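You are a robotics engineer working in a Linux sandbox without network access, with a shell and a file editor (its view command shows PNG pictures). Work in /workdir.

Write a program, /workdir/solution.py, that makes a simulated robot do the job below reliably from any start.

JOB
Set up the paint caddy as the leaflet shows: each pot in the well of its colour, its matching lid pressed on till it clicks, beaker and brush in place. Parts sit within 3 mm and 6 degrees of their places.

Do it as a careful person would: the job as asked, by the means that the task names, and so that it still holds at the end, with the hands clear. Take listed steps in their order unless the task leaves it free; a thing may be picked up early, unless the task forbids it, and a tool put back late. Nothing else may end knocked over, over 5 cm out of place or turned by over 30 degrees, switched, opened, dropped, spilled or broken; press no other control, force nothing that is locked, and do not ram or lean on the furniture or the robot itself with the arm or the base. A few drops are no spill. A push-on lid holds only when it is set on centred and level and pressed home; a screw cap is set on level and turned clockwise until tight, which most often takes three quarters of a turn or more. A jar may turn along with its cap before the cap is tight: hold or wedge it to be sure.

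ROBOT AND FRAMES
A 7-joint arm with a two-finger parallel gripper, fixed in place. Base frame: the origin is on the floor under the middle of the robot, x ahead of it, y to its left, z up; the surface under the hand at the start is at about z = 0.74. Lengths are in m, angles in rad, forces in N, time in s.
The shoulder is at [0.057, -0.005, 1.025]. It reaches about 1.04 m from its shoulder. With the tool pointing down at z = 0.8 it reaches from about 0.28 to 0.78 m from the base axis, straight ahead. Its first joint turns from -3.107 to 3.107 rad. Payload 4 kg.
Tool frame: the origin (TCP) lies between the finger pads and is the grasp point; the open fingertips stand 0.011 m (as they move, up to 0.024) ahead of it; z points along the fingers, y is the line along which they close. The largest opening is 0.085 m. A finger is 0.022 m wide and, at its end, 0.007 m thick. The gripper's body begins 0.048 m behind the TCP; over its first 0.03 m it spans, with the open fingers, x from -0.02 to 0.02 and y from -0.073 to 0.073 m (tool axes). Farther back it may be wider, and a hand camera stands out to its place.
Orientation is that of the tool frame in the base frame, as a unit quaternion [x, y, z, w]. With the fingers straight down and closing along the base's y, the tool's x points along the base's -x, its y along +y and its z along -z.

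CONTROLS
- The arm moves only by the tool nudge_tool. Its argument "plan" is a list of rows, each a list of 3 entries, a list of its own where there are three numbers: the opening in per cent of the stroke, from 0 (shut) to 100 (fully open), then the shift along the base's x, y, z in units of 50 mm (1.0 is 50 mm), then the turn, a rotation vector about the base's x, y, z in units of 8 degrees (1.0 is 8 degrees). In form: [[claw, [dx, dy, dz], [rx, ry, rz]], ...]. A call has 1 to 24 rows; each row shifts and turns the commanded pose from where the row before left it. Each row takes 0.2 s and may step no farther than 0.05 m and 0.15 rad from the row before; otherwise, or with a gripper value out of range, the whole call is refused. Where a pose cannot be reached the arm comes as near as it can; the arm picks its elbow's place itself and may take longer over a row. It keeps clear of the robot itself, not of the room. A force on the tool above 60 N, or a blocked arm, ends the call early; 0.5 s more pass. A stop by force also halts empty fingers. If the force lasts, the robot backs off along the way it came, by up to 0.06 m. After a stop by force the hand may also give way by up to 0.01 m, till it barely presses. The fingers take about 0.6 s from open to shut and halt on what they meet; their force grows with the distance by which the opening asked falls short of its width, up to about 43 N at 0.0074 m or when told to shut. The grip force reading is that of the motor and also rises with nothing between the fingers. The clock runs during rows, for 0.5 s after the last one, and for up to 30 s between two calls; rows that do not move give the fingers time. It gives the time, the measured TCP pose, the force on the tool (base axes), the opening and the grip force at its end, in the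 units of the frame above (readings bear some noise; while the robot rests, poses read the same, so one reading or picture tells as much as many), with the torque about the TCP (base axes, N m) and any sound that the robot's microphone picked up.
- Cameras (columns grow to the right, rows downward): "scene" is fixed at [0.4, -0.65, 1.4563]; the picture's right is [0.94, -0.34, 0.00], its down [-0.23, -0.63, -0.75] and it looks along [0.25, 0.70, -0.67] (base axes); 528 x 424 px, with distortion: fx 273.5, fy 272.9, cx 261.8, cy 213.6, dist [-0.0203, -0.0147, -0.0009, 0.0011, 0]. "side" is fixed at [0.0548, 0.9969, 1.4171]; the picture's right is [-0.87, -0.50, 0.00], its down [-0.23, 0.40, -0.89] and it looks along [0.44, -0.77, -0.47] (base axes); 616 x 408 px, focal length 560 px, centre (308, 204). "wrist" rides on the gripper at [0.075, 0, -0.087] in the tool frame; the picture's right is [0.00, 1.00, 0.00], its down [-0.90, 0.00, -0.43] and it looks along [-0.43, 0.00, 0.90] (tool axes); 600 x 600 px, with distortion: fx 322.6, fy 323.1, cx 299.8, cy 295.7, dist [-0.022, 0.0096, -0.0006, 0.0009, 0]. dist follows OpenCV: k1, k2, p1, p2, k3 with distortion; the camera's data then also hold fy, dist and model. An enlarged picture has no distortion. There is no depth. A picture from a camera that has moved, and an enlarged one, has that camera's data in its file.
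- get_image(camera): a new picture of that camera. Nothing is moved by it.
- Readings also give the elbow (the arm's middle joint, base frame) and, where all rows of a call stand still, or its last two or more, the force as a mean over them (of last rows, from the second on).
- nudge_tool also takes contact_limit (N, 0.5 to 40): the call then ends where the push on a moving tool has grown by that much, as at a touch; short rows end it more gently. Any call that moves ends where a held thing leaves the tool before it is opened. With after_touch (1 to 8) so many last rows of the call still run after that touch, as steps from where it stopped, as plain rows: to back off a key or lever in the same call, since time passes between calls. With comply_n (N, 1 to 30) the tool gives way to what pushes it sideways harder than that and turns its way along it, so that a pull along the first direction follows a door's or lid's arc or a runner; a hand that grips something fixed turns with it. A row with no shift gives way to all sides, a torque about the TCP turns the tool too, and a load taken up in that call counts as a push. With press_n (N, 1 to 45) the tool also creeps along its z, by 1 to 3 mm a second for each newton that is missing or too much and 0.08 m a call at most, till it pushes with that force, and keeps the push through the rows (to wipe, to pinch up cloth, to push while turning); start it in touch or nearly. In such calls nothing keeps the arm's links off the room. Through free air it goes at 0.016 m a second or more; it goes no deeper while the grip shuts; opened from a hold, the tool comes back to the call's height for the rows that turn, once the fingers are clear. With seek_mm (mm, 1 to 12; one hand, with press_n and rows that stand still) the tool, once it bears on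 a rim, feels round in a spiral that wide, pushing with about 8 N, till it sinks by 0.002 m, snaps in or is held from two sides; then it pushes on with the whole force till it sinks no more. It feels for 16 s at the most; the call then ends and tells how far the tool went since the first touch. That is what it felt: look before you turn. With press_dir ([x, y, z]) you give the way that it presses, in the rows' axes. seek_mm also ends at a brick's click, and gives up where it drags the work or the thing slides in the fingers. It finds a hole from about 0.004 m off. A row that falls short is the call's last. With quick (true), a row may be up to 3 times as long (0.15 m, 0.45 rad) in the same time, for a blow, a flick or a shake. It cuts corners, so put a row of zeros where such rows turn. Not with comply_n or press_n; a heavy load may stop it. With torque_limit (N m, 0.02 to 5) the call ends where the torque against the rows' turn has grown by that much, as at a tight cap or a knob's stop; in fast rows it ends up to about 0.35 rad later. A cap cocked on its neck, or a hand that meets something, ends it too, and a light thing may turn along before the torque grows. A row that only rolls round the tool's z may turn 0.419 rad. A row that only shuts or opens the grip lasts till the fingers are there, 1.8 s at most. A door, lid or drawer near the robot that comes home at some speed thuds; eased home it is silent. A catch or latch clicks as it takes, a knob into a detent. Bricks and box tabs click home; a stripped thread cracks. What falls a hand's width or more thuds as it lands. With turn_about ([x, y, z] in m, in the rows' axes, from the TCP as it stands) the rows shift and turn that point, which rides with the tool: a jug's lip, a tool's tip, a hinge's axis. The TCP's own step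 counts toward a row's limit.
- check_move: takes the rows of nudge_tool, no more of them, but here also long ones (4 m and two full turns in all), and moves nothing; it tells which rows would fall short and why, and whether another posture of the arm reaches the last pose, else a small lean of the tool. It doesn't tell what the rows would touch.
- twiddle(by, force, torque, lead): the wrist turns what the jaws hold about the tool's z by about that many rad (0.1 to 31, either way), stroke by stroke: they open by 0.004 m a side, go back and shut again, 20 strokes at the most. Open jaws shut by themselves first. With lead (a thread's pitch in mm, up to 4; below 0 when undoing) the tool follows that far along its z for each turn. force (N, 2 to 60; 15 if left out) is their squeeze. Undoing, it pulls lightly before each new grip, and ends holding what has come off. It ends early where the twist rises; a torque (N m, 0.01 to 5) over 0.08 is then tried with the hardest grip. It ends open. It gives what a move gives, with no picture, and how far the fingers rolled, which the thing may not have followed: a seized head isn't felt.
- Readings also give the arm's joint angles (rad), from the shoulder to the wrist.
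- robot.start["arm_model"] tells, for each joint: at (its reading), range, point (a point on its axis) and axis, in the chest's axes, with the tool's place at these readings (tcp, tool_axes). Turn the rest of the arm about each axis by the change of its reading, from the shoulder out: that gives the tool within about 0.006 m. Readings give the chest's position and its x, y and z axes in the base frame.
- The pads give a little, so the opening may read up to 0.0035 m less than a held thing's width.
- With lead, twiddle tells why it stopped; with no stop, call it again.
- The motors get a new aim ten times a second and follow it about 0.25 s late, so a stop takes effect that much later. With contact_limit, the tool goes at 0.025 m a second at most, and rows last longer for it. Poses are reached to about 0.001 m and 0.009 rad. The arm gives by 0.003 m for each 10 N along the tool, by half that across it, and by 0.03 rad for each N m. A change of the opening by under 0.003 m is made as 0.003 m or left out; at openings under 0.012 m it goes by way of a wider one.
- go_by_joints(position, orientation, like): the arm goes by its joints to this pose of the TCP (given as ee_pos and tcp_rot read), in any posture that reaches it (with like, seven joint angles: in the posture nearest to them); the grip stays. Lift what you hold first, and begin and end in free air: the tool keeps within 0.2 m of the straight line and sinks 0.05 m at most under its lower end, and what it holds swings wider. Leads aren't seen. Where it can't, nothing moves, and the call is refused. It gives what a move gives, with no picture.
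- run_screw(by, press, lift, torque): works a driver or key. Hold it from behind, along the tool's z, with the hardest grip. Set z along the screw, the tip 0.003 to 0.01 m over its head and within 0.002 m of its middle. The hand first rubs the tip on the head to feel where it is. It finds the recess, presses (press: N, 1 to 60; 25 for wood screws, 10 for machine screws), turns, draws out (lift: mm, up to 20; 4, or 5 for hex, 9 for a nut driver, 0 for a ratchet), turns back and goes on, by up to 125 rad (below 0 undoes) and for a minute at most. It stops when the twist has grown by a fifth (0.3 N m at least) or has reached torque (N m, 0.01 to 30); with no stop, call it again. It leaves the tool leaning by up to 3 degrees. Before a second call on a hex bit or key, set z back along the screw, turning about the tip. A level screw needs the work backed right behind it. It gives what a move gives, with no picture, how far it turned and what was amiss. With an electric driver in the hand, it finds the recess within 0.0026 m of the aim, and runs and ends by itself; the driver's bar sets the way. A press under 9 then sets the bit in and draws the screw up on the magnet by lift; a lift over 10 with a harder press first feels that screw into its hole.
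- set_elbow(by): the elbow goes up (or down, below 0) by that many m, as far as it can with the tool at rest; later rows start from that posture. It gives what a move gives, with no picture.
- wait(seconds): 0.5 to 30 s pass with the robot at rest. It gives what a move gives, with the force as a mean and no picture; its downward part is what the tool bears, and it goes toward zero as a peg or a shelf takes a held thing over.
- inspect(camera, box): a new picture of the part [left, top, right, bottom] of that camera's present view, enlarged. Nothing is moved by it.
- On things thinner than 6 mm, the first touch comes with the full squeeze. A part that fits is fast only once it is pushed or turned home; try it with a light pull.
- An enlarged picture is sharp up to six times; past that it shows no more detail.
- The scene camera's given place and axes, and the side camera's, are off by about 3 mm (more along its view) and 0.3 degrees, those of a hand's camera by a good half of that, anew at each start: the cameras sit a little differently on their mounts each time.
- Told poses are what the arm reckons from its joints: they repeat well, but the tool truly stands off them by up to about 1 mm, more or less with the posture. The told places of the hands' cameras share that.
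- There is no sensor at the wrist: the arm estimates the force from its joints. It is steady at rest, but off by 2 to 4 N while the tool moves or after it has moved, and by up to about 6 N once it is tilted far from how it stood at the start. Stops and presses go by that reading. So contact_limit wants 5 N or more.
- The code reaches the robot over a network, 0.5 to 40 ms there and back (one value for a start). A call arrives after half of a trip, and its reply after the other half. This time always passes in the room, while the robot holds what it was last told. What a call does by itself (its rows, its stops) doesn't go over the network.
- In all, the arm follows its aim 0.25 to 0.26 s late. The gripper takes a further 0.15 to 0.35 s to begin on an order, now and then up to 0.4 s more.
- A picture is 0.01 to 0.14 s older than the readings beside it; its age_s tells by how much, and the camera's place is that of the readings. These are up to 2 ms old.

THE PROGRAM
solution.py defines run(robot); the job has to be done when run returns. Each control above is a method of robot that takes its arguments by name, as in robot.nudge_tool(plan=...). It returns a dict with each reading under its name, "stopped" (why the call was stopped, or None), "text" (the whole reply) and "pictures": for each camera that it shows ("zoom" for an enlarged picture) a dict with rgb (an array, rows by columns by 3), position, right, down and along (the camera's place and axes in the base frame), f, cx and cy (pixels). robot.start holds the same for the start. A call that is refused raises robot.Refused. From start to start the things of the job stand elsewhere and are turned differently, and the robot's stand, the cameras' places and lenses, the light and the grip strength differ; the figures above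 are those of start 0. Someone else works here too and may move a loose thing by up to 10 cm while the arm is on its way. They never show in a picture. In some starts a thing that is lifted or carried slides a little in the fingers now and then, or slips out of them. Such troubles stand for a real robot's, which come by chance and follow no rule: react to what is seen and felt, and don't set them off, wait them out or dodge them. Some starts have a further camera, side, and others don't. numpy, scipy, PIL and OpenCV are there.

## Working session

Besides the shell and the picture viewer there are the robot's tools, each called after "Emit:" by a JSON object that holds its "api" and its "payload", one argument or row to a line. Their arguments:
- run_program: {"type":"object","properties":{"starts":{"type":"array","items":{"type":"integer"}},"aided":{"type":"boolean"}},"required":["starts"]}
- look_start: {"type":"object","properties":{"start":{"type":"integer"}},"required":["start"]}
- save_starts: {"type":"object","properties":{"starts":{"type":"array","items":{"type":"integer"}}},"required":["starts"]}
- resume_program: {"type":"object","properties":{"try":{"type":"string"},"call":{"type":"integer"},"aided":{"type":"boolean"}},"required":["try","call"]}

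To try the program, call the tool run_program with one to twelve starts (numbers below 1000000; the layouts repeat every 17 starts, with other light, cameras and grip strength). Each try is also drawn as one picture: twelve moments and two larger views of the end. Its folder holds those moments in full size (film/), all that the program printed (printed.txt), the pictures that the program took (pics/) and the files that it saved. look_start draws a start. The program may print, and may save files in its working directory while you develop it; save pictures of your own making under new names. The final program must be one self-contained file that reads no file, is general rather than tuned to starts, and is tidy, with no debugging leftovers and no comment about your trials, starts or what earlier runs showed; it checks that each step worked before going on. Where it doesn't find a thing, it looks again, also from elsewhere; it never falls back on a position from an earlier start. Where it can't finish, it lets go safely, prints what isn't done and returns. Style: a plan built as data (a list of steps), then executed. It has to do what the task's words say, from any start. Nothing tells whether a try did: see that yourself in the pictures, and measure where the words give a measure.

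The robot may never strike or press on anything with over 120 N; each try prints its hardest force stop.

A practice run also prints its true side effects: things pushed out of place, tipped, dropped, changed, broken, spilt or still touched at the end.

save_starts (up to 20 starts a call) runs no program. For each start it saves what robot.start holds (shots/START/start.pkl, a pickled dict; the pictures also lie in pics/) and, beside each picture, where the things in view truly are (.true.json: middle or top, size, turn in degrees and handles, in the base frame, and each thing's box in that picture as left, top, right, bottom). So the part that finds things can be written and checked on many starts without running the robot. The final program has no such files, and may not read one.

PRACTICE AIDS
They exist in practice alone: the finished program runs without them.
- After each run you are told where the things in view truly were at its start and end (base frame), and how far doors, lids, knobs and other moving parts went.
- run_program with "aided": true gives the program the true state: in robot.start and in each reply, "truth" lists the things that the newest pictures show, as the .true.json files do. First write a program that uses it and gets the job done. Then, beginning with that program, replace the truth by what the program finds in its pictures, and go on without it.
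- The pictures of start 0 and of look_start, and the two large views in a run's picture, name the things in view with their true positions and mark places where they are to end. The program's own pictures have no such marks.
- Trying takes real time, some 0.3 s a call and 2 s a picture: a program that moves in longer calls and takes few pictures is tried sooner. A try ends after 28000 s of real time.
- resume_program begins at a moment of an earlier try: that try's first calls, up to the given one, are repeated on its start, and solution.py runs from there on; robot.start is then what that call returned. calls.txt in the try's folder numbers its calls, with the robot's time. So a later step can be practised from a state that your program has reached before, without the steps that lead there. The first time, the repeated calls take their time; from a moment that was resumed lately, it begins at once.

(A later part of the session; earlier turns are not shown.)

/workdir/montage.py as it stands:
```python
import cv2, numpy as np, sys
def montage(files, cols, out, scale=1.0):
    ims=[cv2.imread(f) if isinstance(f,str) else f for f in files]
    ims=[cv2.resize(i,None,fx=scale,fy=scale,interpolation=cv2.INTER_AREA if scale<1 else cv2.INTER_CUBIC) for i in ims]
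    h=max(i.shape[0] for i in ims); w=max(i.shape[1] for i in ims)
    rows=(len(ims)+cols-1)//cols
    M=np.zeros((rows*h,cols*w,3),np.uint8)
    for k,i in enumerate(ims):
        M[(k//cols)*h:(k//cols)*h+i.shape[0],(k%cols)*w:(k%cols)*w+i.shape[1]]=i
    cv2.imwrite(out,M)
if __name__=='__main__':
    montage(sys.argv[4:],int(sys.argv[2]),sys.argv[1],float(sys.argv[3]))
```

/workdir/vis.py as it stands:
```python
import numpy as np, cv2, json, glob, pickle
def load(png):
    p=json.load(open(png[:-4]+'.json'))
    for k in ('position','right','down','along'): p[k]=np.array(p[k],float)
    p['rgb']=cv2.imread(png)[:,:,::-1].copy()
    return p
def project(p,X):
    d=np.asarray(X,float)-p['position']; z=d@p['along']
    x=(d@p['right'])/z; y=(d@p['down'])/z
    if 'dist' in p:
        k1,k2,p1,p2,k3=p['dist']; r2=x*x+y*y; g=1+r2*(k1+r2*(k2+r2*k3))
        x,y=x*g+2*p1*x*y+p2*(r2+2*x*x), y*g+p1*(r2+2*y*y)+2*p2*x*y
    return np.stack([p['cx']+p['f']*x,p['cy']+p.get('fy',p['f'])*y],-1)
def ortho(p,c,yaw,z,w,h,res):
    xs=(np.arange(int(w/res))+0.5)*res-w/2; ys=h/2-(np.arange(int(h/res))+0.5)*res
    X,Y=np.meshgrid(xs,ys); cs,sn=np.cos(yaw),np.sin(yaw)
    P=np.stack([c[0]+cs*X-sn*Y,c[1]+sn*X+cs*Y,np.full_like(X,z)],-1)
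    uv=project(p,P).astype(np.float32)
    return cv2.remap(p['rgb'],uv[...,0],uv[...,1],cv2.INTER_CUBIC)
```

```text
truly, at the start (base frame, m): paint caddy middle [0.565, 0.0, 0.764], turned -90.0 degrees; turmeric paint pot middle [0.382, 0.056, 0.763], turned 66.0 degrees; paprika paint pot middle [0.692, 0.067, 0.763], turned 12.0 degrees; cinnamon paint pot middle [0.581, 0.506, 0.763], turned 68.0 degrees; spinach paint pot middle [0.564, 0.204, 0.763], turned -43.0 degrees; beetroot paint pot middle [0.35, 0.19, 0.763], turned 112.0 degrees; charcoal paint pot middle [0.615, 0.285, 0.763], turned 49.0 degrees; water beaker middle [0.378, -0.118, 0.771], turned 125.0 degrees; chubby paintbrush middle [0.419, 0.271, 0.747], turned -95.0 degrees; turmeric pot lid middle [0.642, -0.194, 0.747], turned 12.0 degrees; paprika pot lid middle [0.572, -0.338, 0.747], turned 79.0 degrees; cinnamon pot lid middle [0.713, -0.283, 0.747], turned 96.0 degrees; spinach pot lid middle [0.414, -0.02, 0.747], turned 136.0 degrees; beetroot pot lid middle [0.72, -0.059, 0.747], turned 17.0 degrees; charcoal pot lid middle [0.449, -0.434, 0.747], turned -179.0 degrees
truly, at the end (base frame, m): paint caddy middle [0.565, 0.0, 0.764], turned -90.0 degrees; turmeric paint pot middle [0.382, 0.056, 0.763], turned 66.0 degrees; paprika paint pot middle [0.692, 0.067, 0.763], turned 12.0 degrees; cinnamon paint pot middle [0.581, 0.506, 0.763], turned 68.0 degrees; spinach paint pot middle [0.564, 0.204, 0.763], turned -43.0 degrees; beetroot paint pot middle [0.35, 0.19, 0.763], turned 112.0 degrees; charcoal paint pot middle [0.615, 0.285, 0.763], turned 49.0 degrees; water beaker middle [0.378, -0.118, 0.771], turned 125.0 degrees; chubby paintbrush middle [0.419, 0.271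, 0.747], turned -95.0 degrees; turmeric pot lid middle [0.642, -0.194, 0.747], turned 12.0 degrees; paprika pot lid middle [0.572, -0.338, 0.747], turned 79.0 degrees; cinnamon pot lid middle [0.713, -0.283, 0.747], turned 96.0 degrees; spinach pot lid middle [0.414, -0.02, 0.747], turned 136.0 degrees; beetroot pot lid middle [0.72, -0.059, 0.747], turned 17.0 degrees; charcoal pot lid middle [0.449, -0.434, 0.747], turned -179.0 degrees; leaflet middle [0.904, 0.027, 0.873], turned -86.0 degrees
, 0.016, 1.712, -0.01, 0.963, 0.014]
go [0.4947 0.1165 1.13  ] err [ 0.1334 -1.2686 -0.2   ] [-0.14 -0.19 -0.03] time=11.7 ee_pos=[0.4948, 0.1152, 1.1298] tcp_rot=[0.964, 0.127, 0.233, -0.029] contact_force=[2.5, 4.3, -2.6] gripper_width=0.0853 gripper_force=0.0
[0.513, -0.016, 0.253, 1.716, 0.005, 0.967, 0.003]
go [ 0.4947 -0.1165  1.13  ] err [-0.3666 -1.3314 -0.3   ] [ 0.04 -0.32 -0.11] time=13.7 ee_pos=[0.4943, -0.1178, 1.1297] tcp_rot=[0.963, -0.128, 0.234, 0.03] contact_force=[0.4, 1.8, -3.4] gripper_width=0.0853 gripper_force=0.1
[0.234, -0.026, 0.494, 1.724, 0.014, 0.963, -0.005]
go [ 0.3782 -0.3182  1.13  ] err [-0.3981 -0.1019 -0.4   ] [ 0.16 -0.36 -0.03] time=15.7 ee_pos=[0.3778, -0.3183, 1.1296] tcp_rot=[0.898, -0.373, 0.218, 0.087] contact_force=[2.4, 3.8, -1.4] gripper_width=0.0853 gripper_force=0.1
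[-0.035, -0.035, 0.742, 1.726, 0.024, 0.969, -0.014]
go [ 0.1765 -0.4347  1.13  ] err [-0.1686 -0.1334 -0.3   ] [-0.54 -0.13  0.05] time=17.7 ee_pos=[0.1763, -0.4348, 1.1297] tcp_rot=[0.771, -0.591, 0.189, 0.145] contact_force=[0.0, 1.0, -2.3] gripper_width=0.0853 gripper_force=0.1
[-0.161, -0.08, 1.089, 1.738, 0.11, 0.963, -0.084]
go [ 0.417  -0.2739  1.1   ] err [ 0.191  -0.1574  0.6   ] [-0.06 -0.3  -0.27] time=20.6 ee_pos=[0.4172, -0.2741, 1.1006] tcp_rot=[0.935, -0.32, 0.144, 0.048] contact_force=[1.7, 1.4, -0.1] gripper_width=0.0853 gripper_force=0.1
go [0.5167 0.     0.9245] err [ 0.0305 -0.6     0.5101] [-0.33 -0.24 -0.14] time=23.1 ee_pos=[0.5167, -0.0006, 0.925] tcp_rot=[0.997, -0.001, 0.077, 0.003] contact_force=[1.3, 2.1, -2.3] gripper_width=0.0853 gripper_force=0.2
[0.356, 0.396, 0.483, 1.836, -0.26, 0.812, 0.246]
go [0.5568 0.0476 0.9245] err [-0.2854 -0.5273  0.1101] [-0.03  0.07 -0.2 ] time=25.9 ee_pos=[0.5565, 0.0471, 0.9246] tcp_rot=[0.762, -0.644, 0.057, 0.049] contact_force=[2.0, 0.9, -1.9] gripper_width=0.0853 gripper_force=0.1
[0.714, 0.679, 0.899, 1.539, -0.407, 1.133, -1.176]
go [0.5167 0.     0.9245] err [ 0.9305 -0.6    -0.0899] [-0.09 -0.47 -0.35] time=29.4 ee_pos=[0.5176, -0.0006, 0.9244] tcp_rot=[0.997, -0.003, 0.079, 0.001] contact_force=[0.4, 1.5, -1.6] gripper_width=0.0853 gripper_force=0.1
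[0.354, 0.398, 0.485, 1.838, -0.269, 0.806, 0.251]
go [ 0.5568 -0.0476  0.9245] err [ 0.7146 -0.9727  0.5101] [ 0.2   0.08 -0.21] time=32.2 ee_pos=[0.5575, -0.0486, 0.925] tcp_rot=[0.764, 0.641, 0.058, -0.05] contact_force=[0.6, 4.1, -1.6] gripper_width=0.0853 gripper_force=0.1
[-0.138, 0.557, 0.089, 1.515, -0.227, 1.089, 1.717]

start 8: the program ran to its end; ended at 33 s after 21 calls; force stops 0; side effects: none; picture: runs/007_start8/film.png
truly, at the start (base frame, m): paint caddy middle [0.567, 0.02, 0.764], turned -94.0 degrees; turmeric paint pot middle [0.428, 0.044, 0.763], turned 7.0 degrees; paprika paint pot middle [0.445, 0.249, 0.763], turned -132.0 degrees; cinnamon paint pot middle [0.711, 0.161, 0.763], turned 131.0 degrees; spinach paint pot middle [0.718, 0.005, 0.763], turned 88.0 degrees; beetroot paint pot middle [0.728, 0.088, 0.763], turned -20.0 degrees; charcoal paint pot middle [0.661, 0.383, 0.763], turned -8.0 degrees; water beaker middle [0.567, -0.325, 0.771], turned -72.0 degrees; chubby paintbrush middle [0.494, 0.399, 0.747], turned -110.0 degrees; turmeric pot lid middle [0.621, -0.18, 0.747], turned -178.0 degrees; paprika pot lid middle [0.717, -0.244, 0.747], turned -69.0 degrees; cinnamon pot lid middle [0.714, -0.335, 0.747], turned -173.0 degrees; spinach pot lid middle [0.334, -0.11, 0.747], turned 133.0 degrees; beetroot pot lid middle [0.545, -0.421, 0.747], turned 155.0 degrees; charcoal pot lid middle [0.713, -0.093, 0.747], turned 125.0 degrees; leaflet middle [0.903, -0.011, 0.873], turned -81.0 degrees
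truly, at the end (base frame, m): paint caddy middle [0.567, 0.02, 0.764], turned -94.0 degrees; turmeric paint pot middle [0.428, 0.044, 0.763], turned 7.0 degrees; paprika paint pot middle [0.445, 0.249, 0.763], turned -132.0 degrees; cinnamon paint pot middle [0.711, 0.161, 0.763], turned 131.0 degrees; spinach paint pot middle [0.718, 0.005, 0.763], turned 88.0 degrees; beetroot paint pot middle [0.728, 0.088, 0.763], turned -20.0 degrees; charcoal paint pot middle [0.661, 0.383, 0.763], turned -8.0 degrees; water beaker middle [0.567, -0.325, 0.771], turned -72.0 degrees; chubby paintbrush middle [0.494, 0.399, 0.747], turned -110.0 degrees; turmeric pot lid middle [0.621, -0.18, 0.747], turned -178.0 degrees; paprika pot lid middle [0.717, -0.244, 0.747], turned -69.0 degrees; cinnamon pot lid middle [0.714, -0.335, 0.747], turned -173.0 degrees; spinach pot lid middle [0.334, -0.11, 0.747], turned 133.0 degrees; beetroot pot lid middle [0.545, -0.421, 0.747], turned 155.0 degrees; charcoal pot lid middle [0.713, -0.093, 0.747], turned 125.0 degrees; leaflet middle [0.903, -0.011, 0.873], turned -81.0 degrees
gripper_force=0.1
[-0.852, -0.005, -0.065, 1.702, 0.0, 0.972, 0.005]
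go [ 0.4947 -0.1165  1.13  ] err [-0.0666  0.9686 -0.2   ] [-0.22  0.3  -0.2 ] time=12.0 ee_pos=[0.4946, -0.1155, 1.1298] tcp_rot=[0.964, -0.128, 0.229, 0.033] contact_force=[0.9, 0.8, 0.5] gripper_width=0.0853 gripper_force=0.0
[-0.564, 0.003, -0.305, 1.693, 0.01, 0.976, -0.007]
go [0.4947 0.1165 1.13  ] err [-0.0666  0.6314 -0.1   ] [-0.36  0.    0.28] time=14.0 ee_pos=[0.4946, 0.1171, 1.1299] tcp_rot=[0.964, 0.13, 0.231, -0.028] contact_force=[0.9, 0.7, -0.2] gripper_width=0.0853 gripper_force=0.0
[-0.278, 0.012, -0.541, 1.688, 0.01, 0.974, 0.002]
go [0.3782 0.3182 1.13  ] err [-0.2981 -0.2981 -0.2   ] [ 0.08  0.01 -0.03] time=16.1 ee_pos=[0.3779, 0.3179, 1.1298] tcp_rot=[0.899, 0.372, 0.216, -0.09] contact_force=[0.4, 0.1, 0.9] gripper_width=0.0853 gripper_force=0.1
[0.003, 0.019, -0.782, 1.684, 0.014, 0.972, -0.005]
go [0.1765 0.4347 1.13  ] err [-0.4686 -0.0666 -0.4   ] [ 0.13 -0.1   0.35] time=18.2 ee_pos=[0.176, 0.4346, 1.1296] tcp_rot=[0.769, 0.594, 0.186, -0.143] contact_force=[0.5, -0.1, 0.3] gripper_width=0.0853 gripper_force=0.1
[0.133, 0.052, -1.21, 1.682, 0.07, 0.967, -0.04]
go [0.4115 0.2809 1.1   ] err [-0.8396  0.5731  1.3   ] [-0.11 -0.16 -0.03] time=21.1 ee_pos=[0.4107, 0.2815, 1.1013] tcp_rot=[0.933, 0.327, 0.142, -0.048] contact_force=[0.7, 1.1, 0.1] gripper_width=0.0853 gripper_force=0.1
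go [0.5187 0.0181 0.9245] err [-0.5071  0.905   0.6101] [0.04 0.22 0.27] time=24.4 ee_pos=[0.5182, 0.019, 0.9251] tcp_rot=[0.997, 0.022, 0.073, -0.002] contact_force=[1.0, 1.3, 0.2] gripper_width=0.0853 gripper_force=0.1
[-0.339, 0.442, -0.525, 1.794, 0.312, 0.833, -0.279]
go [0.5569 0.0673 0.9245] err [0.1855 0.3335 0.5101] [-0.08  0.26  0.15] time=27.1 ee_pos=[0.5571, 0.0676, 0.925] tcp_rot=[0.776, -0.626, 0.057, 0.049] contact_force=[-0.2, -0.2, 0.2] gripper_width=0.0853 gripper_force=0.0
[0.166, 0.569, -0.096, 1.499, 0.227, 1.096, -1.709]
go [0.5187 0.0181 0.9245] err [0.3929 0.405  0.5101] [-0.16 -0.13 -0.09] time=29.9 ee_pos=[0.5191, 0.0185, 0.925] tcp_rot=[0.997, 0.019, 0.076, 0.0] contact_force=[0.8, 0.0, 0.6] gripper_width=0.0853 gripper_force=0.2
[-0.33, 0.44, -0.515, 1.798, 0.312, 0.827, -0.288]
go [ 0.5607 -0.0279  0.9245] err [-0.0691  0.0141  0.4101] [ 0.17 -0.27  0.11] time=32.7 ee_pos=[0.5606, -0.0279, 0.9249] tcp_rot=[0.749, 0.658, 0.059, -0.049] contact_force=[0.3, -0.2, 1.1] gripper_width=0.0853 gripper_force=0.1
[-0.67, 0.752, -0.935, 1.489, 0.478, 1.148, 1.141]

start 9: the program ran to its end; ended at 31 s after 21 calls; force stops 0; side effects: none; picture: runs/007_start9/film.png
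truly, at the start (base frame, m): paint caddy middle [0.565, 0.1, 0.764], turned -90.0 degrees; turmeric paint pot middle [0.571, 0.293, 0.763], turned 54.0 degrees; paprika paint pot middle [0.437, 0.224, 0.763], turned 10.0 degrees; cinnamon paint pot middle [0.666, 0.532, 0.763], turned -64.0 degrees; spinach paint pot middle [0.731, 0.119, 0.763], turned 39.0 degrees; beetroot paint pot middle [0.388, 0.43, 0.763], turned -94.0 degrees; charcoal paint pot middle [0.69, 0.204, 0.763], turned 176.0 degrees; water beaker middle [0.43, -0.081, 0.771], turned -174.0 degrees; chubby paintbrush middle [0.426, 0.324, 0.747], turned 148.0 degrees; turmeric pot lid middle [0.448, -0.203, 0.747], turned -103.0 degrees; paprika pot lid middle [0.621, -0.086, 0.747], turned 70.0 degrees; cinnamon pot lid middle [0.509, -0.324, 0.747], turned -111.0 degrees; spinach pot lid middle [0.714, -0.136, 0.747], turned -178.0 degrees; beetroot pot lid middle [0.359, 0.09, 0.747], turned -147.0 degrees; charcoal pot lid middle [0.51, -0.109, 0.747], turned 67.0 degrees
truly, at the end (base frame, m): paint caddy middle [0.565, 0.1, 0.764], turned -90.0 degrees; turmeric paint pot middle [0.571, 0.293, 0.763], turned 54.0 degrees; paprika paint pot middle [0.437, 0.224, 0.763], turned 10.0 degrees; cinnamon paint pot middle [0.666, 0.532, 0.763], turned -64.0 degrees; spinach paint pot middle [0.731, 0.119, 0.763], turned 39.0 degrees; beetroot paint pot middle [0.388, 0.43, 0.763], turned -94.0 degrees; charcoal paint pot middle [0.69, 0.204, 0.763], turned 176.0 degrees; water beaker middle [0.43, -0.081, 0.771], turned -174.0 degrees; chubby paintbrush middle [0.426, 0.324, 0.747], turned 148.0 degrees; turmeric pot lid middle [0.448, -0.203, 0.747], turned -103.0 degrees; paprika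 pot lid middle [0.621, -0.086, 0.747], turned 70.0 degrees; cinnamon pot lid middle [0.509, -0.324, 0.747], turned -111.0 degrees; spinach pot lid middle [0.714, -0.136, 0.747], turned -178.0 degrees; beetroot pot lid middle [0.359, 0.09, 0.747], turned -147.0 degrees; charcoal pot lid middle [0.51, -0.109, 0.747], turned 67.0 degrees; leaflet middle [0.886, 0.059, 0.873], turned -94.0 degrees
width=0.085 gripper_force=0.0
[-0.918, -0.002, -0.129, 1.7, -0.007, 0.97, 0.007]
go [ 0.4947 -0.1165  1.13  ] err [ 0.4334  0.1686 -0.3   ] [-0.   -0.43  0.  ] time=11.7 ee_pos=[0.4951, -0.1163, 1.1297] tcp_rot=[0.963, -0.127, 0.235, 0.03] contact_force=[0.2, 2.3, 2.0] gripper_width=0.085 gripper_force=0.1
[-0.632, 0.002, -0.363, 1.7, -0.007, 0.962, 0.012]
go [0.4947 0.1165 1.13  ] err [ 0.3334  0.2314 -0.4   ] [ 0.17  0.18 -0.06] time=13.7 ee_pos=[0.495, 0.1167, 1.1296] tcp_rot=[0.964, 0.126, 0.23, -0.032] contact_force=[0.4, 4.3, 2.7] gripper_width=0.085 gripper_force=0.1
[-0.337, 0.014, -0.597, 1.686, 0.005, 0.972, 0.0]
go [0.3782 0.3182 1.13  ] err [-0.0981 -0.1981  0.1   ] [-0.14 -0.11  0.07] time=15.7 ee_pos=[0.3781, 0.318, 1.1301] tcp_rot=[0.898, 0.373, 0.216, -0.088] contact_force=[1.1, 1.2, 2.6] gripper_width=0.085 gripper_force=0.0
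[-0.049, 0.024, -0.841, 1.681, 0.026, 0.976, -0.01]
go [0.1765 0.4347 1.13  ] err [ 0.2314 -0.3666 -0.1   ] [0.22 0.01 0.22] time=17.9 ee_pos=[0.1767, 0.4343, 1.1299] tcp_rot=[0.77, 0.593, 0.186, -0.144] contact_force=[2.2, 4.1, 1.3] gripper_width=0.085 gripper_force=0.1
[0.232, 0.033, -1.086, 1.684, 0.033, 0.965, -0.012]
go [0.3886 0.3075 1.1   ] err [ 1.0291 -0.9755  0.    ] [ 0.13  0.06 -0.12] time=19.9 ee_pos=[0.3896, 0.3065, 1.1] tcp_rot=[0.92, 0.362, 0.139, -0.056] contact_force=[1.1, 3.8, 1.1] gripper_width=0.085 gripper_force=0.1
go [0.5176 0.0906 0.9245] err [ 0.7099 -1.1119 -0.1899] [-0.17  0.05  0.19] time=22.2 ee_pos=[0.5183, 0.0895, 0.9243] tcp_rot=[0.992, 0.099, 0.074, -0.006] contact_force=[1.6, 2.0, 1.7] gripper_width=0.085 gripper_force=0.0
[-0.169, 0.457, -0.51, 1.772, 0.312, 0.838, -0.276]
go [0.5477 0.1451 0.9245] err [ 0.4096 -0.0244  0.1101] [ 0.11 -0.11  0.11] time=25.0 ee_pos=[0.5481, 0.1451, 0.9246] tcp_rot=[0.822, -0.564, 0.062, 0.041] contact_force=[0.1, -1.4, 2.1] gripper_width=0.085 gripper_force=0.0
[0.325, 0.579, -0.084, 1.48, 0.218, 1.096, -1.698]
go [0.5176 0.0906 0.9245] err [ 0.1099 -1.2119  0.4101] [-0.01 -0.17 -0.15] time=27.8 ee_pos=[0.5177, 0.0894, 0.9249] tcp_rot=[0.992, 0.096, 0.076, -0.007] contact_force=[0.6, 1.1, 2.8] gripper_width=0.085 gripper_force=0.0
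[-0.169, 0.452, -0.506, 1.777, 0.311, 0.831, -0.279]
go [0.5662 0.0517 0.9245] err [ 0.7066 -0.6842  0.5101] [ 0.01 -0.11  0.04] time=30.6 ee_pos=[0.5669, 0.051, 0.925] tcp_rot=[0.696, 0.714, 0.053, -0.053] contact_force=[2.1, 2.3, 3.0] gripper_width=0.085 gripper_force=0.0
[-0.497, 0.766, -0.93, 1.457, 0.487, 1.166, 1.141]

start 10: the program ran to its end; ended at 33 s after 21 calls; force stops 0; side effects: none; picture: runs/007_start10/film.png
truly, at the start (base frame, m): paint caddy middle [0.614, 0.019, 0.764], turned -90.0 degrees; turmeric paint pot middle [0.614, 0.366, 0.763], turned -174.0 degrees; paprika paint pot middle [0.769, 0.048, 0.763], turned 90.0 degrees; cinnamon paint pot middle [0.775, 0.132, 0.763], turned 58.0 degrees; spinach paint pot middle [0.537, 0.245, 0.763], turned -163.0 degrees; beetroot paint pot middle [0.638, 0.212, 0.763], turned 6.0 degrees; charcoal paint pot middle [0.73, 0.381, 0.763], turned -50.0 degrees; water beaker middle [0.761, -0.048, 0.771], turned 163.0 degrees; chubby paintbrush middle [0.587, 0.48, 0.747], turned 159.0 degrees; turmeric pot lid middle [0.629, -0.302, 0.747], turned 145.0 degrees; paprika pot lid middle [0.726, -0.398, 0.747], turned 140.0 degrees; cinnamon pot lid middle [0.512, -0.404, 0.747], turned -61.0 degrees; spinach pot lid middle [0.435, 0.036, 0.747], turned 171.0 degrees; beetroot pot lid middle [0.443, -0.159, 0.747], turned 157.0 degrees; charcoal pot lid middle [0.693, -0.228, 0.747], turned -115.0 degrees; leaflet middle [0.93, -0.061, 0.873], turned -92.0 degrees
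truly, at the end (base frame, m): paint caddy middle [0.614, 0.019, 0.764], turned -90.0 degrees; turmeric paint pot middle [0.614, 0.366, 0.763], turned -174.0 degrees; paprika paint pot middle [0.769, 0.048, 0.763], turned 90.0 degrees; cinnamon paint pot middle [0.775, 0.132, 0.763], turned 58.0 degrees; spinach paint pot middle [0.537, 0.245, 0.763], turned -163.0 degrees; beetroot paint pot middle [0.638, 0.212, 0.763], turned 6.0 degrees; charcoal paint pot middle [0.73, 0.381, 0.763], turned -50.0 degrees; water beaker middle [0.761, -0.048, 0.771], turned 163.0 degrees; chubby paintbrush middle [0.587, 0.48, 0.747], turned 159.0 degrees; turmeric pot lid middle [0.629, -0.302, 0.747], turned 145.0 degrees; paprika pot lid middle [0.726, -0.398, 0.747], turned 140.0 degrees; cinnamon pot lid middle [0.512, -0.404, 0.747], turned -61.0 degrees; spinach pot lid middle [0.435, 0.036, 0.747], turned 171.0 degrees; beetroot pot lid middle [0.443, -0.159, 0.747], turned 157.0 degrees; charcoal pot lid middle [0.693, -0.228, 0.747], turned -115.0 degrees; leaflet middle [0.93, -0.061, 0.873], turned -92.0 degrees
-0.005, -0.021, 1.702, -0.017, 0.976, 0.019]
go [0.4947 0.1165 1.13  ] err [ 0.0334 -1.2686 -0.5   ] [0.24 0.31 0.09] time=12.2 ee_pos=[0.4947, 0.1152, 1.1295] tcp_rot=[0.964, 0.127, 0.229, -0.033] contact_force=[-0.3, 0.5, 1.0] gripper_width=0.0851 gripper_force=0.2
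[0.473, -0.01, 0.223, 1.707, -0.014, 0.977, 0.019]
go [ 0.4947 -0.1165  1.13  ] err [ 0.0334 -0.5314  0.2   ] [ 0.53 -0.02 -0.  ] time=14.4 ee_pos=[0.4947, -0.117, 1.1302] tcp_rot=[0.964, -0.128, 0.231, 0.026] contact_force=[-0.5, 1.9, 1.1] gripper_width=0.0851 gripper_force=0.0
[0.195, -0.019, 0.466, 1.714, -0.007, 0.974, 0.012]
go [ 0.3782 -0.3182  1.13  ] err [-0.8981 -0.5019 -0.2   ] [ 0.18 -0.24  0.07] time=16.3 ee_pos=[0.3773, -0.3187, 1.1298] tcp_rot=[0.898, -0.372, 0.217, 0.087] contact_force=[0.4, 1.0, 1.4] gripper_width=0.0851 gripper_force=0.0
[-0.072, -0.031, 0.709, 1.724, 0.019, 0.97, -0.007]
go [ 0.1765 -0.4347  1.13  ] err [-0.2686 -0.0334  0.3   ] [ 0.15 -0.24 -0.07] time=18.3 ee_pos=[0.1762, -0.4347, 1.1303] tcp_rot=[0.771, -0.593, 0.186, 0.14] contact_force=[0.8, 1.7, 0.9] gripper_width=0.0851 gripper_force=0.1
[-0.222, -0.059, 1.052, 1.724, 0.07, 0.977, -0.049]
go [ 0.4217 -0.2678  1.1   ] err [-1.3521 -0.6169  0.8   ] [ 0.26 -0.35 -0.22] time=21.2 ee_pos=[0.4203, -0.2684, 1.1008] tcp_rot=[0.938, -0.312, 0.144, 0.044] contact_force=[0.3, 0.5, 0.8] gripper_width=0.0851 gripper_force=0.0
go [0.5657 0.0173 0.9245] err [-1.2979 -0.1434 -0.0899] [ 0.43 -0.12  0.02] time=24.0 ee_pos=[0.5644, 0.0172, 0.9244] tcp_rot=[0.997, 0.017, 0.076, -0.005] contact_force=[-1.2, 0.3, 3.0] gripper_width=0.0851 gripper_force=0.1
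[0.305, 0.49, 0.41, 1.672, -0.272, 0.878, 0.241]
go [0.6042 0.0663 0.9245] err [-1.0578  0.3823 -0.2899] [ 0.08 -0.49  0.09] time=27.5 ee_pos=[0.6031, 0.0667, 0.9242] tcp_rot=[0.774, -0.629, 0.061, 0.044] contact_force=[-0.2, 0.9, 0.5] gripper_width=0.0851 gripper_force=0.0
[0.646, 0.756, 0.833, 1.361, -0.417, 1.199, -1.197]
go [0.5657 0.0173 0.9245] err [-0.1979  0.3566  0.1101] [ 0.11 -0.01 -0.35] time=30.3 ee_pos=[0.5655, 0.0177, 0.9246] tcp_rot=[0.997, 0.014, 0.075, -0.002] contact_force=[-0.5, 0.7, 0.2] gripper_width=0.0851 gripper_force=0.1
[0.311, 0.494, 0.414, 1.665, -0.267, 0.883, 0.229]
go [ 0.6074 -0.0289  0.9245] err [-0.5227 -0.5191  0.2101] [ 0.06  0.43 -0.12] time=33.3 ee_pos=[0.6069, -0.0294, 0.9247] tcp_rot=[0.752, 0.654, 0.054, -0.052] contact_force=[0.7, 0.1, 0.7] gripper_width=0.0851 gripper_force=0.0
[-0.14, 0.665, 0.003, 1.316, -0.166, 1.173, 1.639]

start 11: the program ran to its end; ended at 32 s after 21 calls; force stops 0; side effects: none; picture: runs/007_start11/film.png
truly, at the start (base frame, m): paint caddy middle [0.577, 0.009, 0.764], turned -86.0 degrees; turmeric paint pot middle [0.72, 0.052, 0.763], turned 36.0 degrees; paprika paint pot middle [0.482, 0.341, 0.763], turned -56.0 degrees; cinnamon paint pot middle [0.671, 0.212, 0.763], turned -22.0 degrees; spinach paint pot middle [0.492, 0.257, 0.763], turned -70.0 degrees; beetroot paint pot middle [0.464, 0.452, 0.763], turned -139.0 degrees; charcoal paint pot middle [0.403, 0.171, 0.763], turned 102.0 degrees; water beaker middle [0.399, 0.019, 0.771], turned -31.0 degrees; chubby paintbrush middle [0.651, 0.496, 0.747], turned 87.0 degrees; turmeric pot lid middle [0.546, -0.462, 0.747], turned -37.0 degrees; paprika pot lid middle [0.414, -0.319, 0.747], turned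 14.0 degrees; cinnamon pot lid middle [0.623, -0.273, 0.747], turned -26.0 degrees; spinach pot lid middle [0.742, -0.155, 0.747], turned 145.0 degrees; beetroot pot lid middle [0.327, -0.156, 0.747], turned 0.0 degrees; charcoal pot lid middle [0.616, -0.188, 0.747], turned 55.0 degrees
truly, at the end (base frame, m): paint caddy middle [0.577, 0.009, 0.764], turned -86.0 degrees; turmeric paint pot middle [0.72, 0.052, 0.763], turned 36.0 degrees; paprika paint pot middle [0.482, 0.341, 0.763], turned -56.0 degrees; cinnamon paint pot middle [0.671, 0.212, 0.763], turned -22.0 degrees; spinach paint pot middle [0.492, 0.257, 0.763], turned -70.0 degrees; beetroot paint pot middle [0.464, 0.452, 0.763], turned -139.0 degrees; charcoal paint pot middle [0.403, 0.171, 0.763], turned 102.0 degrees; water beaker middle [0.399, 0.019, 0.771], turned -31.0 degrees; chubby paintbrush middle [0.651, 0.496, 0.747], turned 87.0 degrees; turmeric pot lid middle [0.546, -0.462, 0.747], turned -37.0 degrees; paprika pot lid middle [0.414, -0.319, 0.747], turned 14.0 degrees; cinnamon pot lid middle [0.623, -0.273, 0.747], turned -26.0 degrees; spinach pot lid middle [0.742, -0.155, 0.747], turned 145.0 degrees; beetroot pot lid middle [0.327, -0.156, 0.747], turned 0.0 degrees; charcoal pot lid middle [0.616, -0.188, 0.747], turned 55.0 degrees; leaflet middle [0.917, 0.017, 0.873], turned -93.0 degrees
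1, 0.148, 1.709, -0.005, 0.969, 0.002]
go [0.4947 0.1165 1.13  ] err [-0.2666  0.4314 -0.2   ] [ 0.12 -0.05 -0.2 ] time=11.7 ee_pos=[0.4944, 0.1169, 1.1298] tcp_rot=[0.964, 0.125, 0.232, -0.031] contact_force=[0.4, 0.4, 0.6] gripper_width=0.0853 gripper_force=0.1
[0.644, -0.019, 0.377, 1.717, 0.012, 0.969, -0.012]
go [ 0.4947 -0.1165  1.13  ] err [-0.2666  0.3686 -0.1   ] [ 0.25  0.02 -0.3 ] time=13.8 ee_pos=[0.4944, -0.1161, 1.1299] tcp_rot=[0.964, -0.13, 0.231, 0.029] contact_force=[-0.5, 2.7, 1.2] gripper_width=0.0853 gripper_force=0.2
[0.356, -0.026, 0.613, 1.719, 0.016, 0.974, -0.012]
go [ 0.3782 -0.3182  1.13  ] err [-0.6981  0.5981  0.1   ] [ 0.35 -0.19 -0.02] time=15.7 ee_pos=[0.3775, -0.3176, 1.1301] tcp_rot=[0.898, -0.373, 0.216, 0.086] contact_force=[1.9, 0.3, 0.2] gripper_width=0.0853 gripper_force=0.0
[0.208, -0.054, 0.967, 1.728, 0.054, 0.974, -0.038]
go [ 0.1765 -0.4347  1.13  ] err [-0.2686  0.7666  0.3   ] [-0.21 -0.25  0.1 ] time=17.7 ee_pos=[0.1762, -0.4339, 1.1303] tcp_rot=[0.771, -0.591, 0.188, 0.142] contact_force=[1.1, 0.9, 1.2] gripper_width=0.0853 gripper_force=0.1
[0.017, -0.12, 1.222, 1.735, 0.176, 0.976, -0.141]
go [ 0.4194 -0.2708  1.1   ] err [-0.2796  0.8252  0.3   ] [ 0.24 -0.02 -0.5 ] time=20.6 ee_pos=[0.4191, -0.27, 1.1003] tcp_rot=[0.936, -0.318, 0.141, 0.046] contact_force=[-0.3, -0.6, 0.6] gripper_width=0.0853 gripper_force=0.0
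go [0.5287 0.0082 0.9245] err [-0.4768  1.2412  1.0101] [ 0.41 -0.01 -0.28] time=23.9 ee_pos=[0.5282, 0.0094, 0.9255] tcp_rot=[0.997, 0.006, 0.075, -0.004] contact_force=[-0.9, 0.2, -1.7] gripper_width=0.0853 gripper_force=0.0
[0.438, 0.438, 0.595, 1.798, -0.351, 0.852, 0.323]
go [0.568  0.0565 0.9245] err [-0.9577  0.4229  0.7101] [ 0.15 -0.19 -0.44] time=26.6 ee_pos=[0.567, 0.0569, 0.9252] tcp_rot=[0.766, -0.639, 0.058, 0.046] contact_force=[-0.9, -0.6, 1.1] gripper_width=0.0853 gripper_force=0.2
[0.771, 0.752, 1.035, 1.501, -0.525, 1.196, -1.093]
go [0.5287 0.0082 0.9245] err [-0.1768  0.6412  0.7101] [ 0.17 -0.01 -0.18] time=29.4 ee_pos=[0.5285, 0.0088, 0.9252] tcp_rot=[0.997, 0.007, 0.075, -0.002] contact_force=[-0.1, 1.4, 1.5] gripper_width=0.0853 gripper_force=0.0
[0.459, 0.443, 0.627, 1.798, -0.368, 0.855, 0.34]
go [ 0.5696 -0.0388  0.9245] err [-0.2156  0.563   0.3101] [ 0.1  -0.07 -0.16] time=32.1 ee_pos=[0.5694, -0.0382, 0.9248] tcp_rot=[0.758, 0.648, 0.058, -0.049] contact_force=[-2.6, 1.1, 2.3] gripper_width=0.0853 gripper_force=0.1
[-0.044, 0.581, 0.206, 1.48, -0.293, 1.115, 1.763]
```

```bash
cd /workdir
ls runs/007_start0 runs/007_start0/pics | tr '\n' ' '; python3 montage.py v/a.png 6 0.5 $(for s in 0 2 4 7; do ls runs/007_start$s/pics/0*_wrist.png | sed -n 2,7p; done)
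```

```text
runs/007_start0: calls.txt film film.png pics printed.txt solution.py truth.json  runs/007_start0/pics: 000_scene.json 000_scene.png 000_side.json 000_side.png 000_wrist.json 000_wrist.png 003_wrist.json 003_wrist.png 005_wrist.json 005_wrist.png 007_wrist.json 007_wrist.png 010_wrist.json 010_wrist.png 012_wrist.json 012_wrist.png 014_wrist.json 014_wrist.png 018_wrist.json 018_wrist.png 021_wrist.json 021_wrist.png 023_wrist.json 023_wrist.png 026_wrist.json 026_wrist.png 
```

View /workdir/v/a.png

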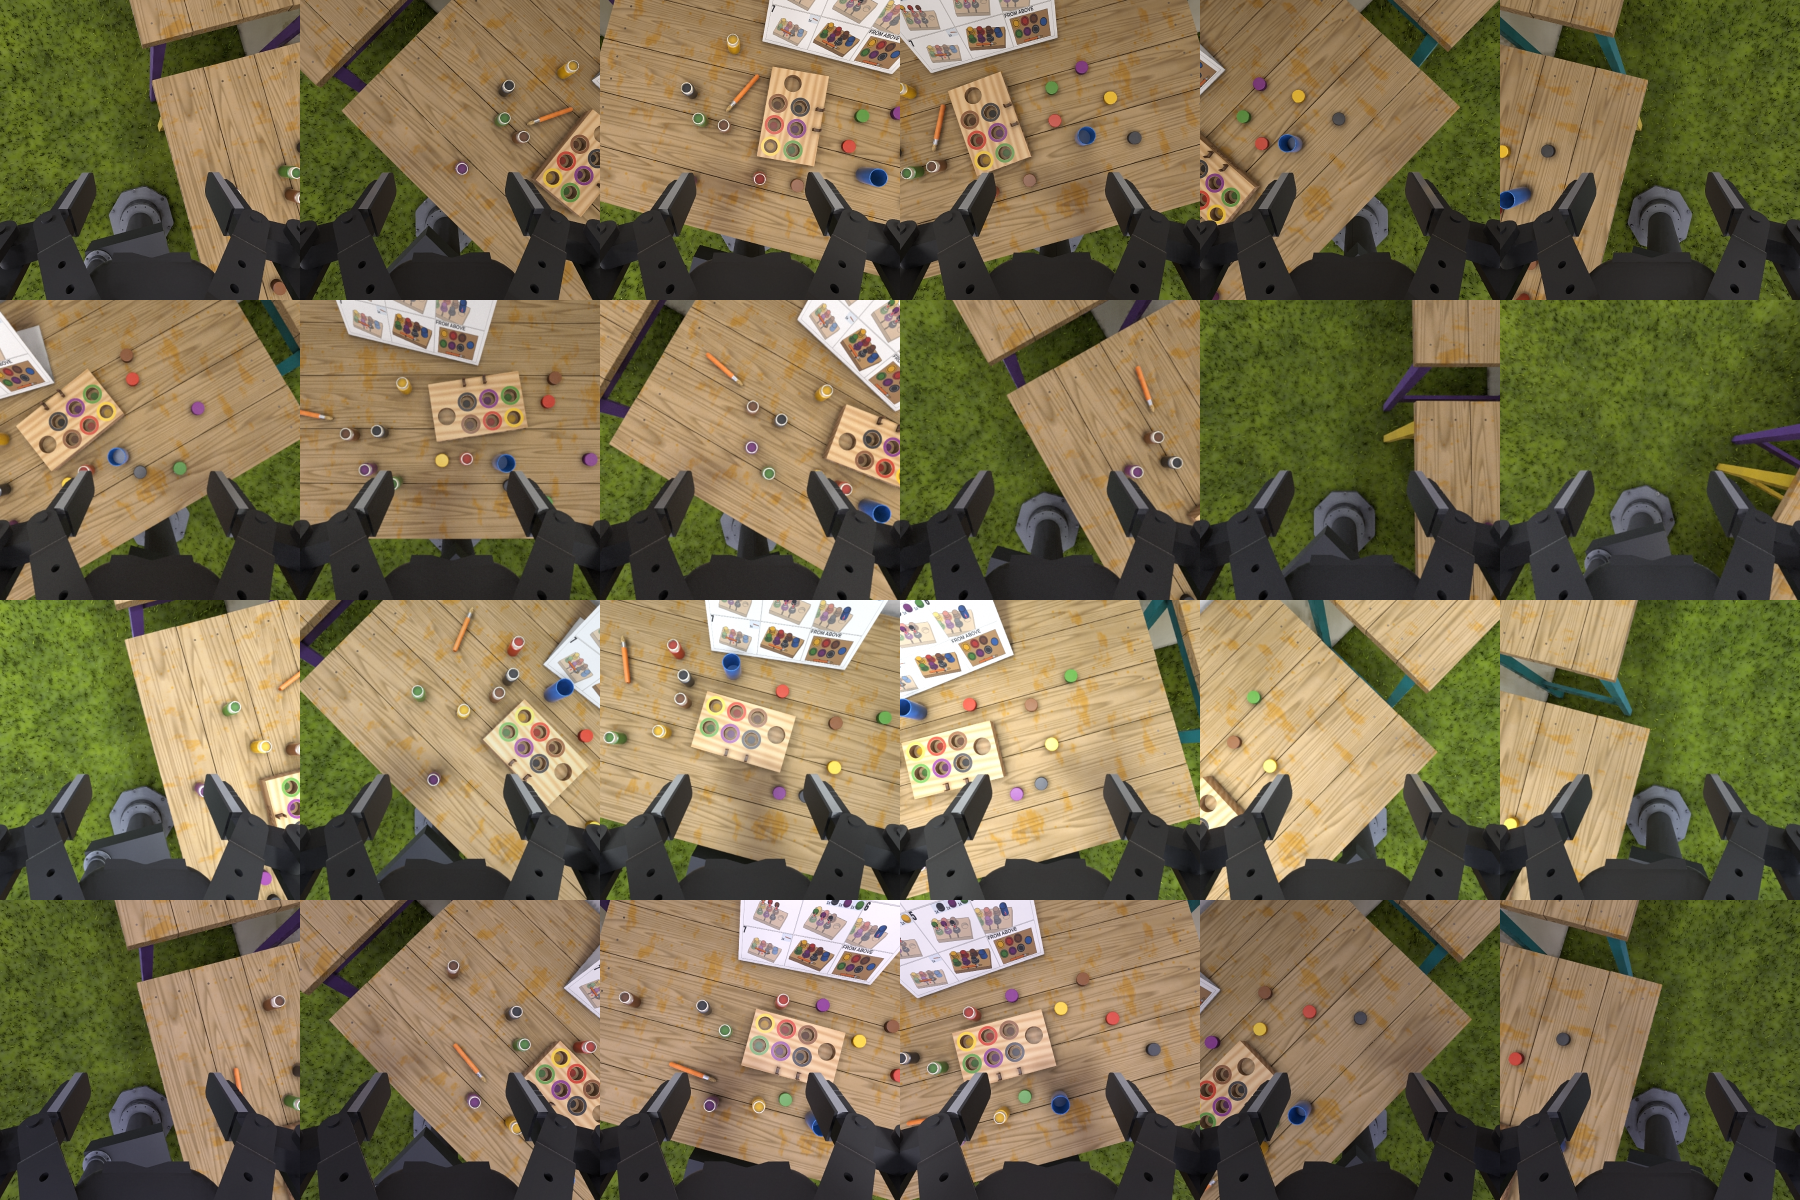

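```bash
cd /workdir; ls runs/005_start13/pics | grep png | tr '\n' ' '; python3 - <<'E'
from vis import *
from montage import montage
import glob
fs=sorted(glob.glob('runs/005_start13/pics/*.png'))[3:]
def draw(p,c,circles,k=2):
    im=cv2.resize(p['rgb'][:,:,::-1],None,fx=k,fy=k,interpolation=cv2.INTER_CUBIC)
    a=np.linspace(0,2*np.pi,60,endpoint=False)
    for r,h in circles:
        P=np.stack([c[0]+r*1e-3*np.cos(a),c[1]+r*1e-3*np.sin(a),0*a+c[2]+h*1e-3],1)
        for u,v in (project(p,P)+0.5)*k-0.5: cv2.circle(im,(int(u*16),int(v*16)),20,(255,255,0),-1,cv2.LINE_AA,4)
    return im
from scipy.optimize import least_squares
from scipy.ndimage import map_coordinates, gaussian_filter
def fitc(p,c,r,h,sel,reach=0.6,free='xyr'):
    img=gaussian_filter(p['rgb'].astype(float),(1,1,0))
    a=np.linspace(0,2*np.pi,180,endpoint=False); N=np.stack([np.cos(a),np.sin(a),0*a],1)
    d=p['position'][:2]-np.array(c[:2]); d/=np.linalg.norm(d); N=N[sel(N[:,:2]@d)]
    t=np.arange(-reach,reach,0.02)*1e-3
    P=np.array([c[0],c[1],c[2]+h*1e-3])+r*1e-3*N
    uv=project(p,P[:,None]+N[:,None]*t[None,:,None])
    v=np.stack([map_coordinates(img[...,k],[uv[...,1],uv[...,0]],order=3,mode='nearest') for k in range(3)],-1)
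    i=np.linalg.norm(np.gradient(v,axis=1),axis=2).argmax(1); Q=P+N*t[i][:,None]
    s=least_squares(lambda q:np.linalg.norm(Q[:,:2]-q[:2],axis=1)-q[2],[c[0],c[1],r*1e-3],loss='cauchy',f_scale=0.0001)
    return s.x
A=load(fs[3]); c=[0.3358,0.2,0.74]
q=fitc(A,c,17,46,lambda x:x>-2,1.0); print(q); c=[q[0],q[1],0.74]
print(fitc(A,c,q[2]*1e3,46,lambda x:x>-2)); print(fitc(A,c,15.2,46,lambda x:x>-2))
B=load(fs[11]); l=[0.5255,-0.1934,0.74]
q=fitc(B,l,19.2,13.5,lambda x:x>-2,1.0); print(q); l=[q[0],q[1],0.74]
montage([draw(A,c,[(17,46),(15.2,46),(17,38),(19,35.5),(19,1)])[50:1000,200:1000],draw(B,l,[(19,13.5),(20,12.5),(20,0)])[50:1000,200:1000]],2,'v/a.png')
E
```

```text
000_scene.png 000_side.png 000_wrist.png 016_wrist.png 018_zoom.png 020_wrist.png 021_zoom.png 022_zoom.png 027_wrist.png 028_zoom.png 031_wrist.png 034_wrist.png 038_wrist.png 041_wrist.png 042_zoom.png 043_zoom.png 048_wrist.png 049_zoom.png 077_wrist.png 078_zoom.png 082_wrist.png 083_zoom.png [0.33636161 0.20048762 0.01673087]
[0.33657719 0.20046262 0.01665742]
[0.33628315 0.20028495 0.01508789]
[ 0.52515253 -0.19353184  0.01892873]
```

View /workdir/v/a.png

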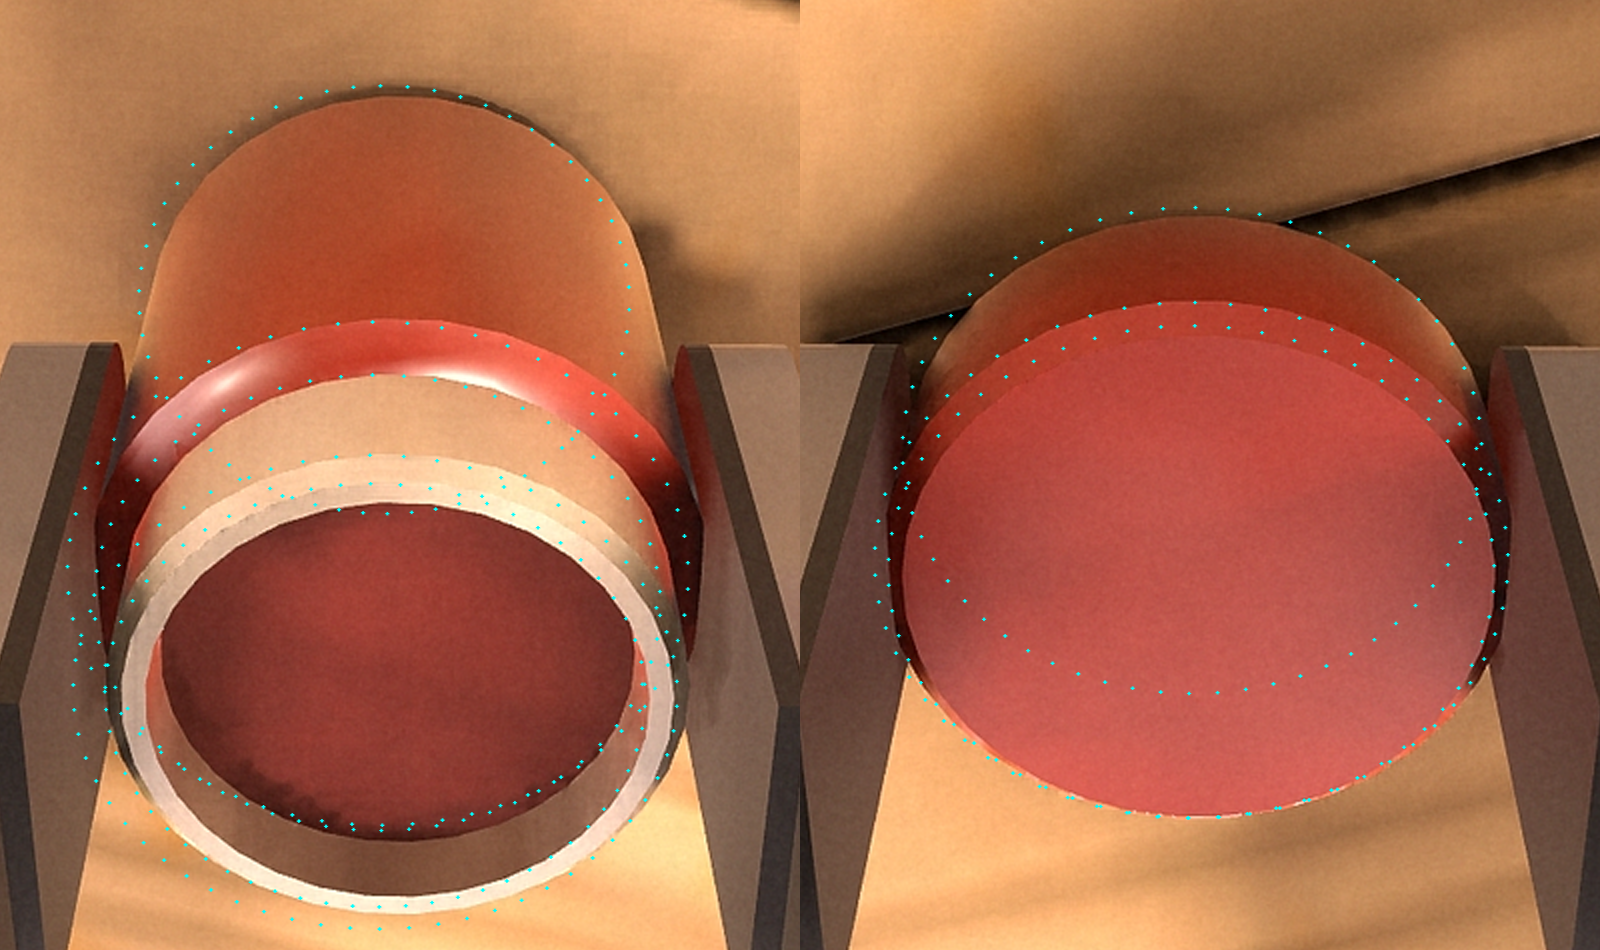

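```bash
cd /workdir; python3 - <<'E'
from vis import *
A=load('runs/005_start13/pics/021_zoom.png');B=load('runs/005_start13/pics/042_zoom.png')
def ray(p,u,v):
    u=(u+200+0.5)/2-0.5; v=(v+50+0.5)/2-0.5
    return p['along']+p['right']*(u-p['cx'])/p['f']+p['down']*(v-p['cy'])/p['f']
def at(p,u,v,z):
    d=ray(p,u,v); return p['position']+d*(z-p['position'][2])/d[2]
def h(p,u,v,c,r):
    d=ray(p,u,v); o=p['position']; zs=np.arange(0.73,0.79,0.00005); P=o+d*((zs-o[2])/d[2])[:,None]
    e=p['position'][:2]-c[:2]; e/=np.linalg.norm(e)
    return 1000*(zs[np.abs((P[:,:2]-c[:2])@e-r/1000).argmin()]-0.74)
a,b=at(A,398,482,.786),at(A,398,913,.786); c=(a+b)/2; print('pot outer',np.linalg.norm(a-b)*500, 'inner',np.linalg.norm(at(A,398,503,.786)-at(A,398,896,.786))*500,'lr',np.linalg.norm(at(A,122,688,.786)-at(A,675,688,.786))*500,np.linalg.norm(at(A,107,670,.785)-at(A,686,670,.785))*500)
for v,r in ((455,17.2),(375,17.2),(319,19),(96,19),(840,-15)): print(v,r,h(A,398,v,c,r))
a,b=at(B,1198,334,.7535),at(B,1198,816,.7535); c=(a+b)/2; print('lid top',np.linalg.norm(a-b)*500,'lr',np.linalg.norm(at(B,904,570,.7535)-at(B,1495,570,.7535))*500,np.linalg.norm(at(B,889,550,.7523)-at(B,1505,550,.7523))*500)
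a,b=at(B,398,334,.7535),at(B,398,816,.7535); c=(a+b)/2
for v,r in ((302,19.8),(216,19.8)): print(v,r,h(B,398,v,c,r))
print(A['position'],A['along'])
import pickle
from scipy.spatial.transform import Rotation as Rot
for s in (0,1,2,3,4,5):
    d=pickle.load(open(f'shots/{s}/start.pkl','rb')); R=Rot.from_quat(d['tcp_rot']).as_matrix(); w=d['pictures']['wrist']
    print(np.round(R.T@(w['position']-d['ee_pos']),4),np.round(R.T@w['along'],4),np.round(R.T@w['right'],4),w['cx'],w['cy'],w['dist'])
E
```

```text
pot outer 15.503354106580215 inner 14.143628352875352 lr 15.51046547353069 16.348014336686138
455 17.2 45.999999999993825
375 17.2 37.99999999999471
319 19 34.84999999999505
96 19 2.4999999999986144
840 -15 40.649999999994414
lid top 18.93576621581338 lr 18.480539465082515 19.392738937068817
302 19.8 11.749999999997595
216 19.8 0.4499999999988402
[0.4076 0.221  0.8708] [-0.4096 -0.125  -0.9036]
[ 0.0759  0.0008 -0.0875] [-4.295e-01  6.000e-04  9.030e-01] [1.7e-03 1.0e+00 2.0e-04] 299.8 295.7 [-0.022   0.0096 -0.0006  0.0009  0.    ]
[ 0.0746  0.0012 -0.0878] [-0.4304  0.      0.9026] [-3.e-04  1.e+00 -1.e-04] 299.8 295.7 [-0.022   0.0096 -0.0006  0.0009  0.    ]
[ 0.0747  0.0015 -0.0876] [-4.289e-01  7.000e-04  9.034e-01] [ 1.4e-03  1.0e+00 -1.0e-04] 299.8 295.7 [-0.022   0.0096 -0.0006  0.0009  0.    ]
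[ 0.0738 -0.0008 -0.0874] [-0.43   -0.001   0.9028] [-8.e-04  1.e+00  8.e-04] 299.8 295.7 [-0.022   0.0096 -0.0006  0.0009  0.    ]
[ 0.0736 -0.0006 -0.0874] [-4.312e-01 -2.000e-04  9.022e-01] [-4.e-04  1.e+00  0.e+00] 299.8 295.7 [-0.022   0.0096 -0.0006  0.0009  0.    ]
[ 0.0768  0.0002 -0.0876] [-4.311e-01 -9.000e-04  9.023e-01] [-3.e-04  1.e+00  9.e-04] 299.8 295.7 [-0.022   0.0096 -0.0006  0.0009  0.    ]
```

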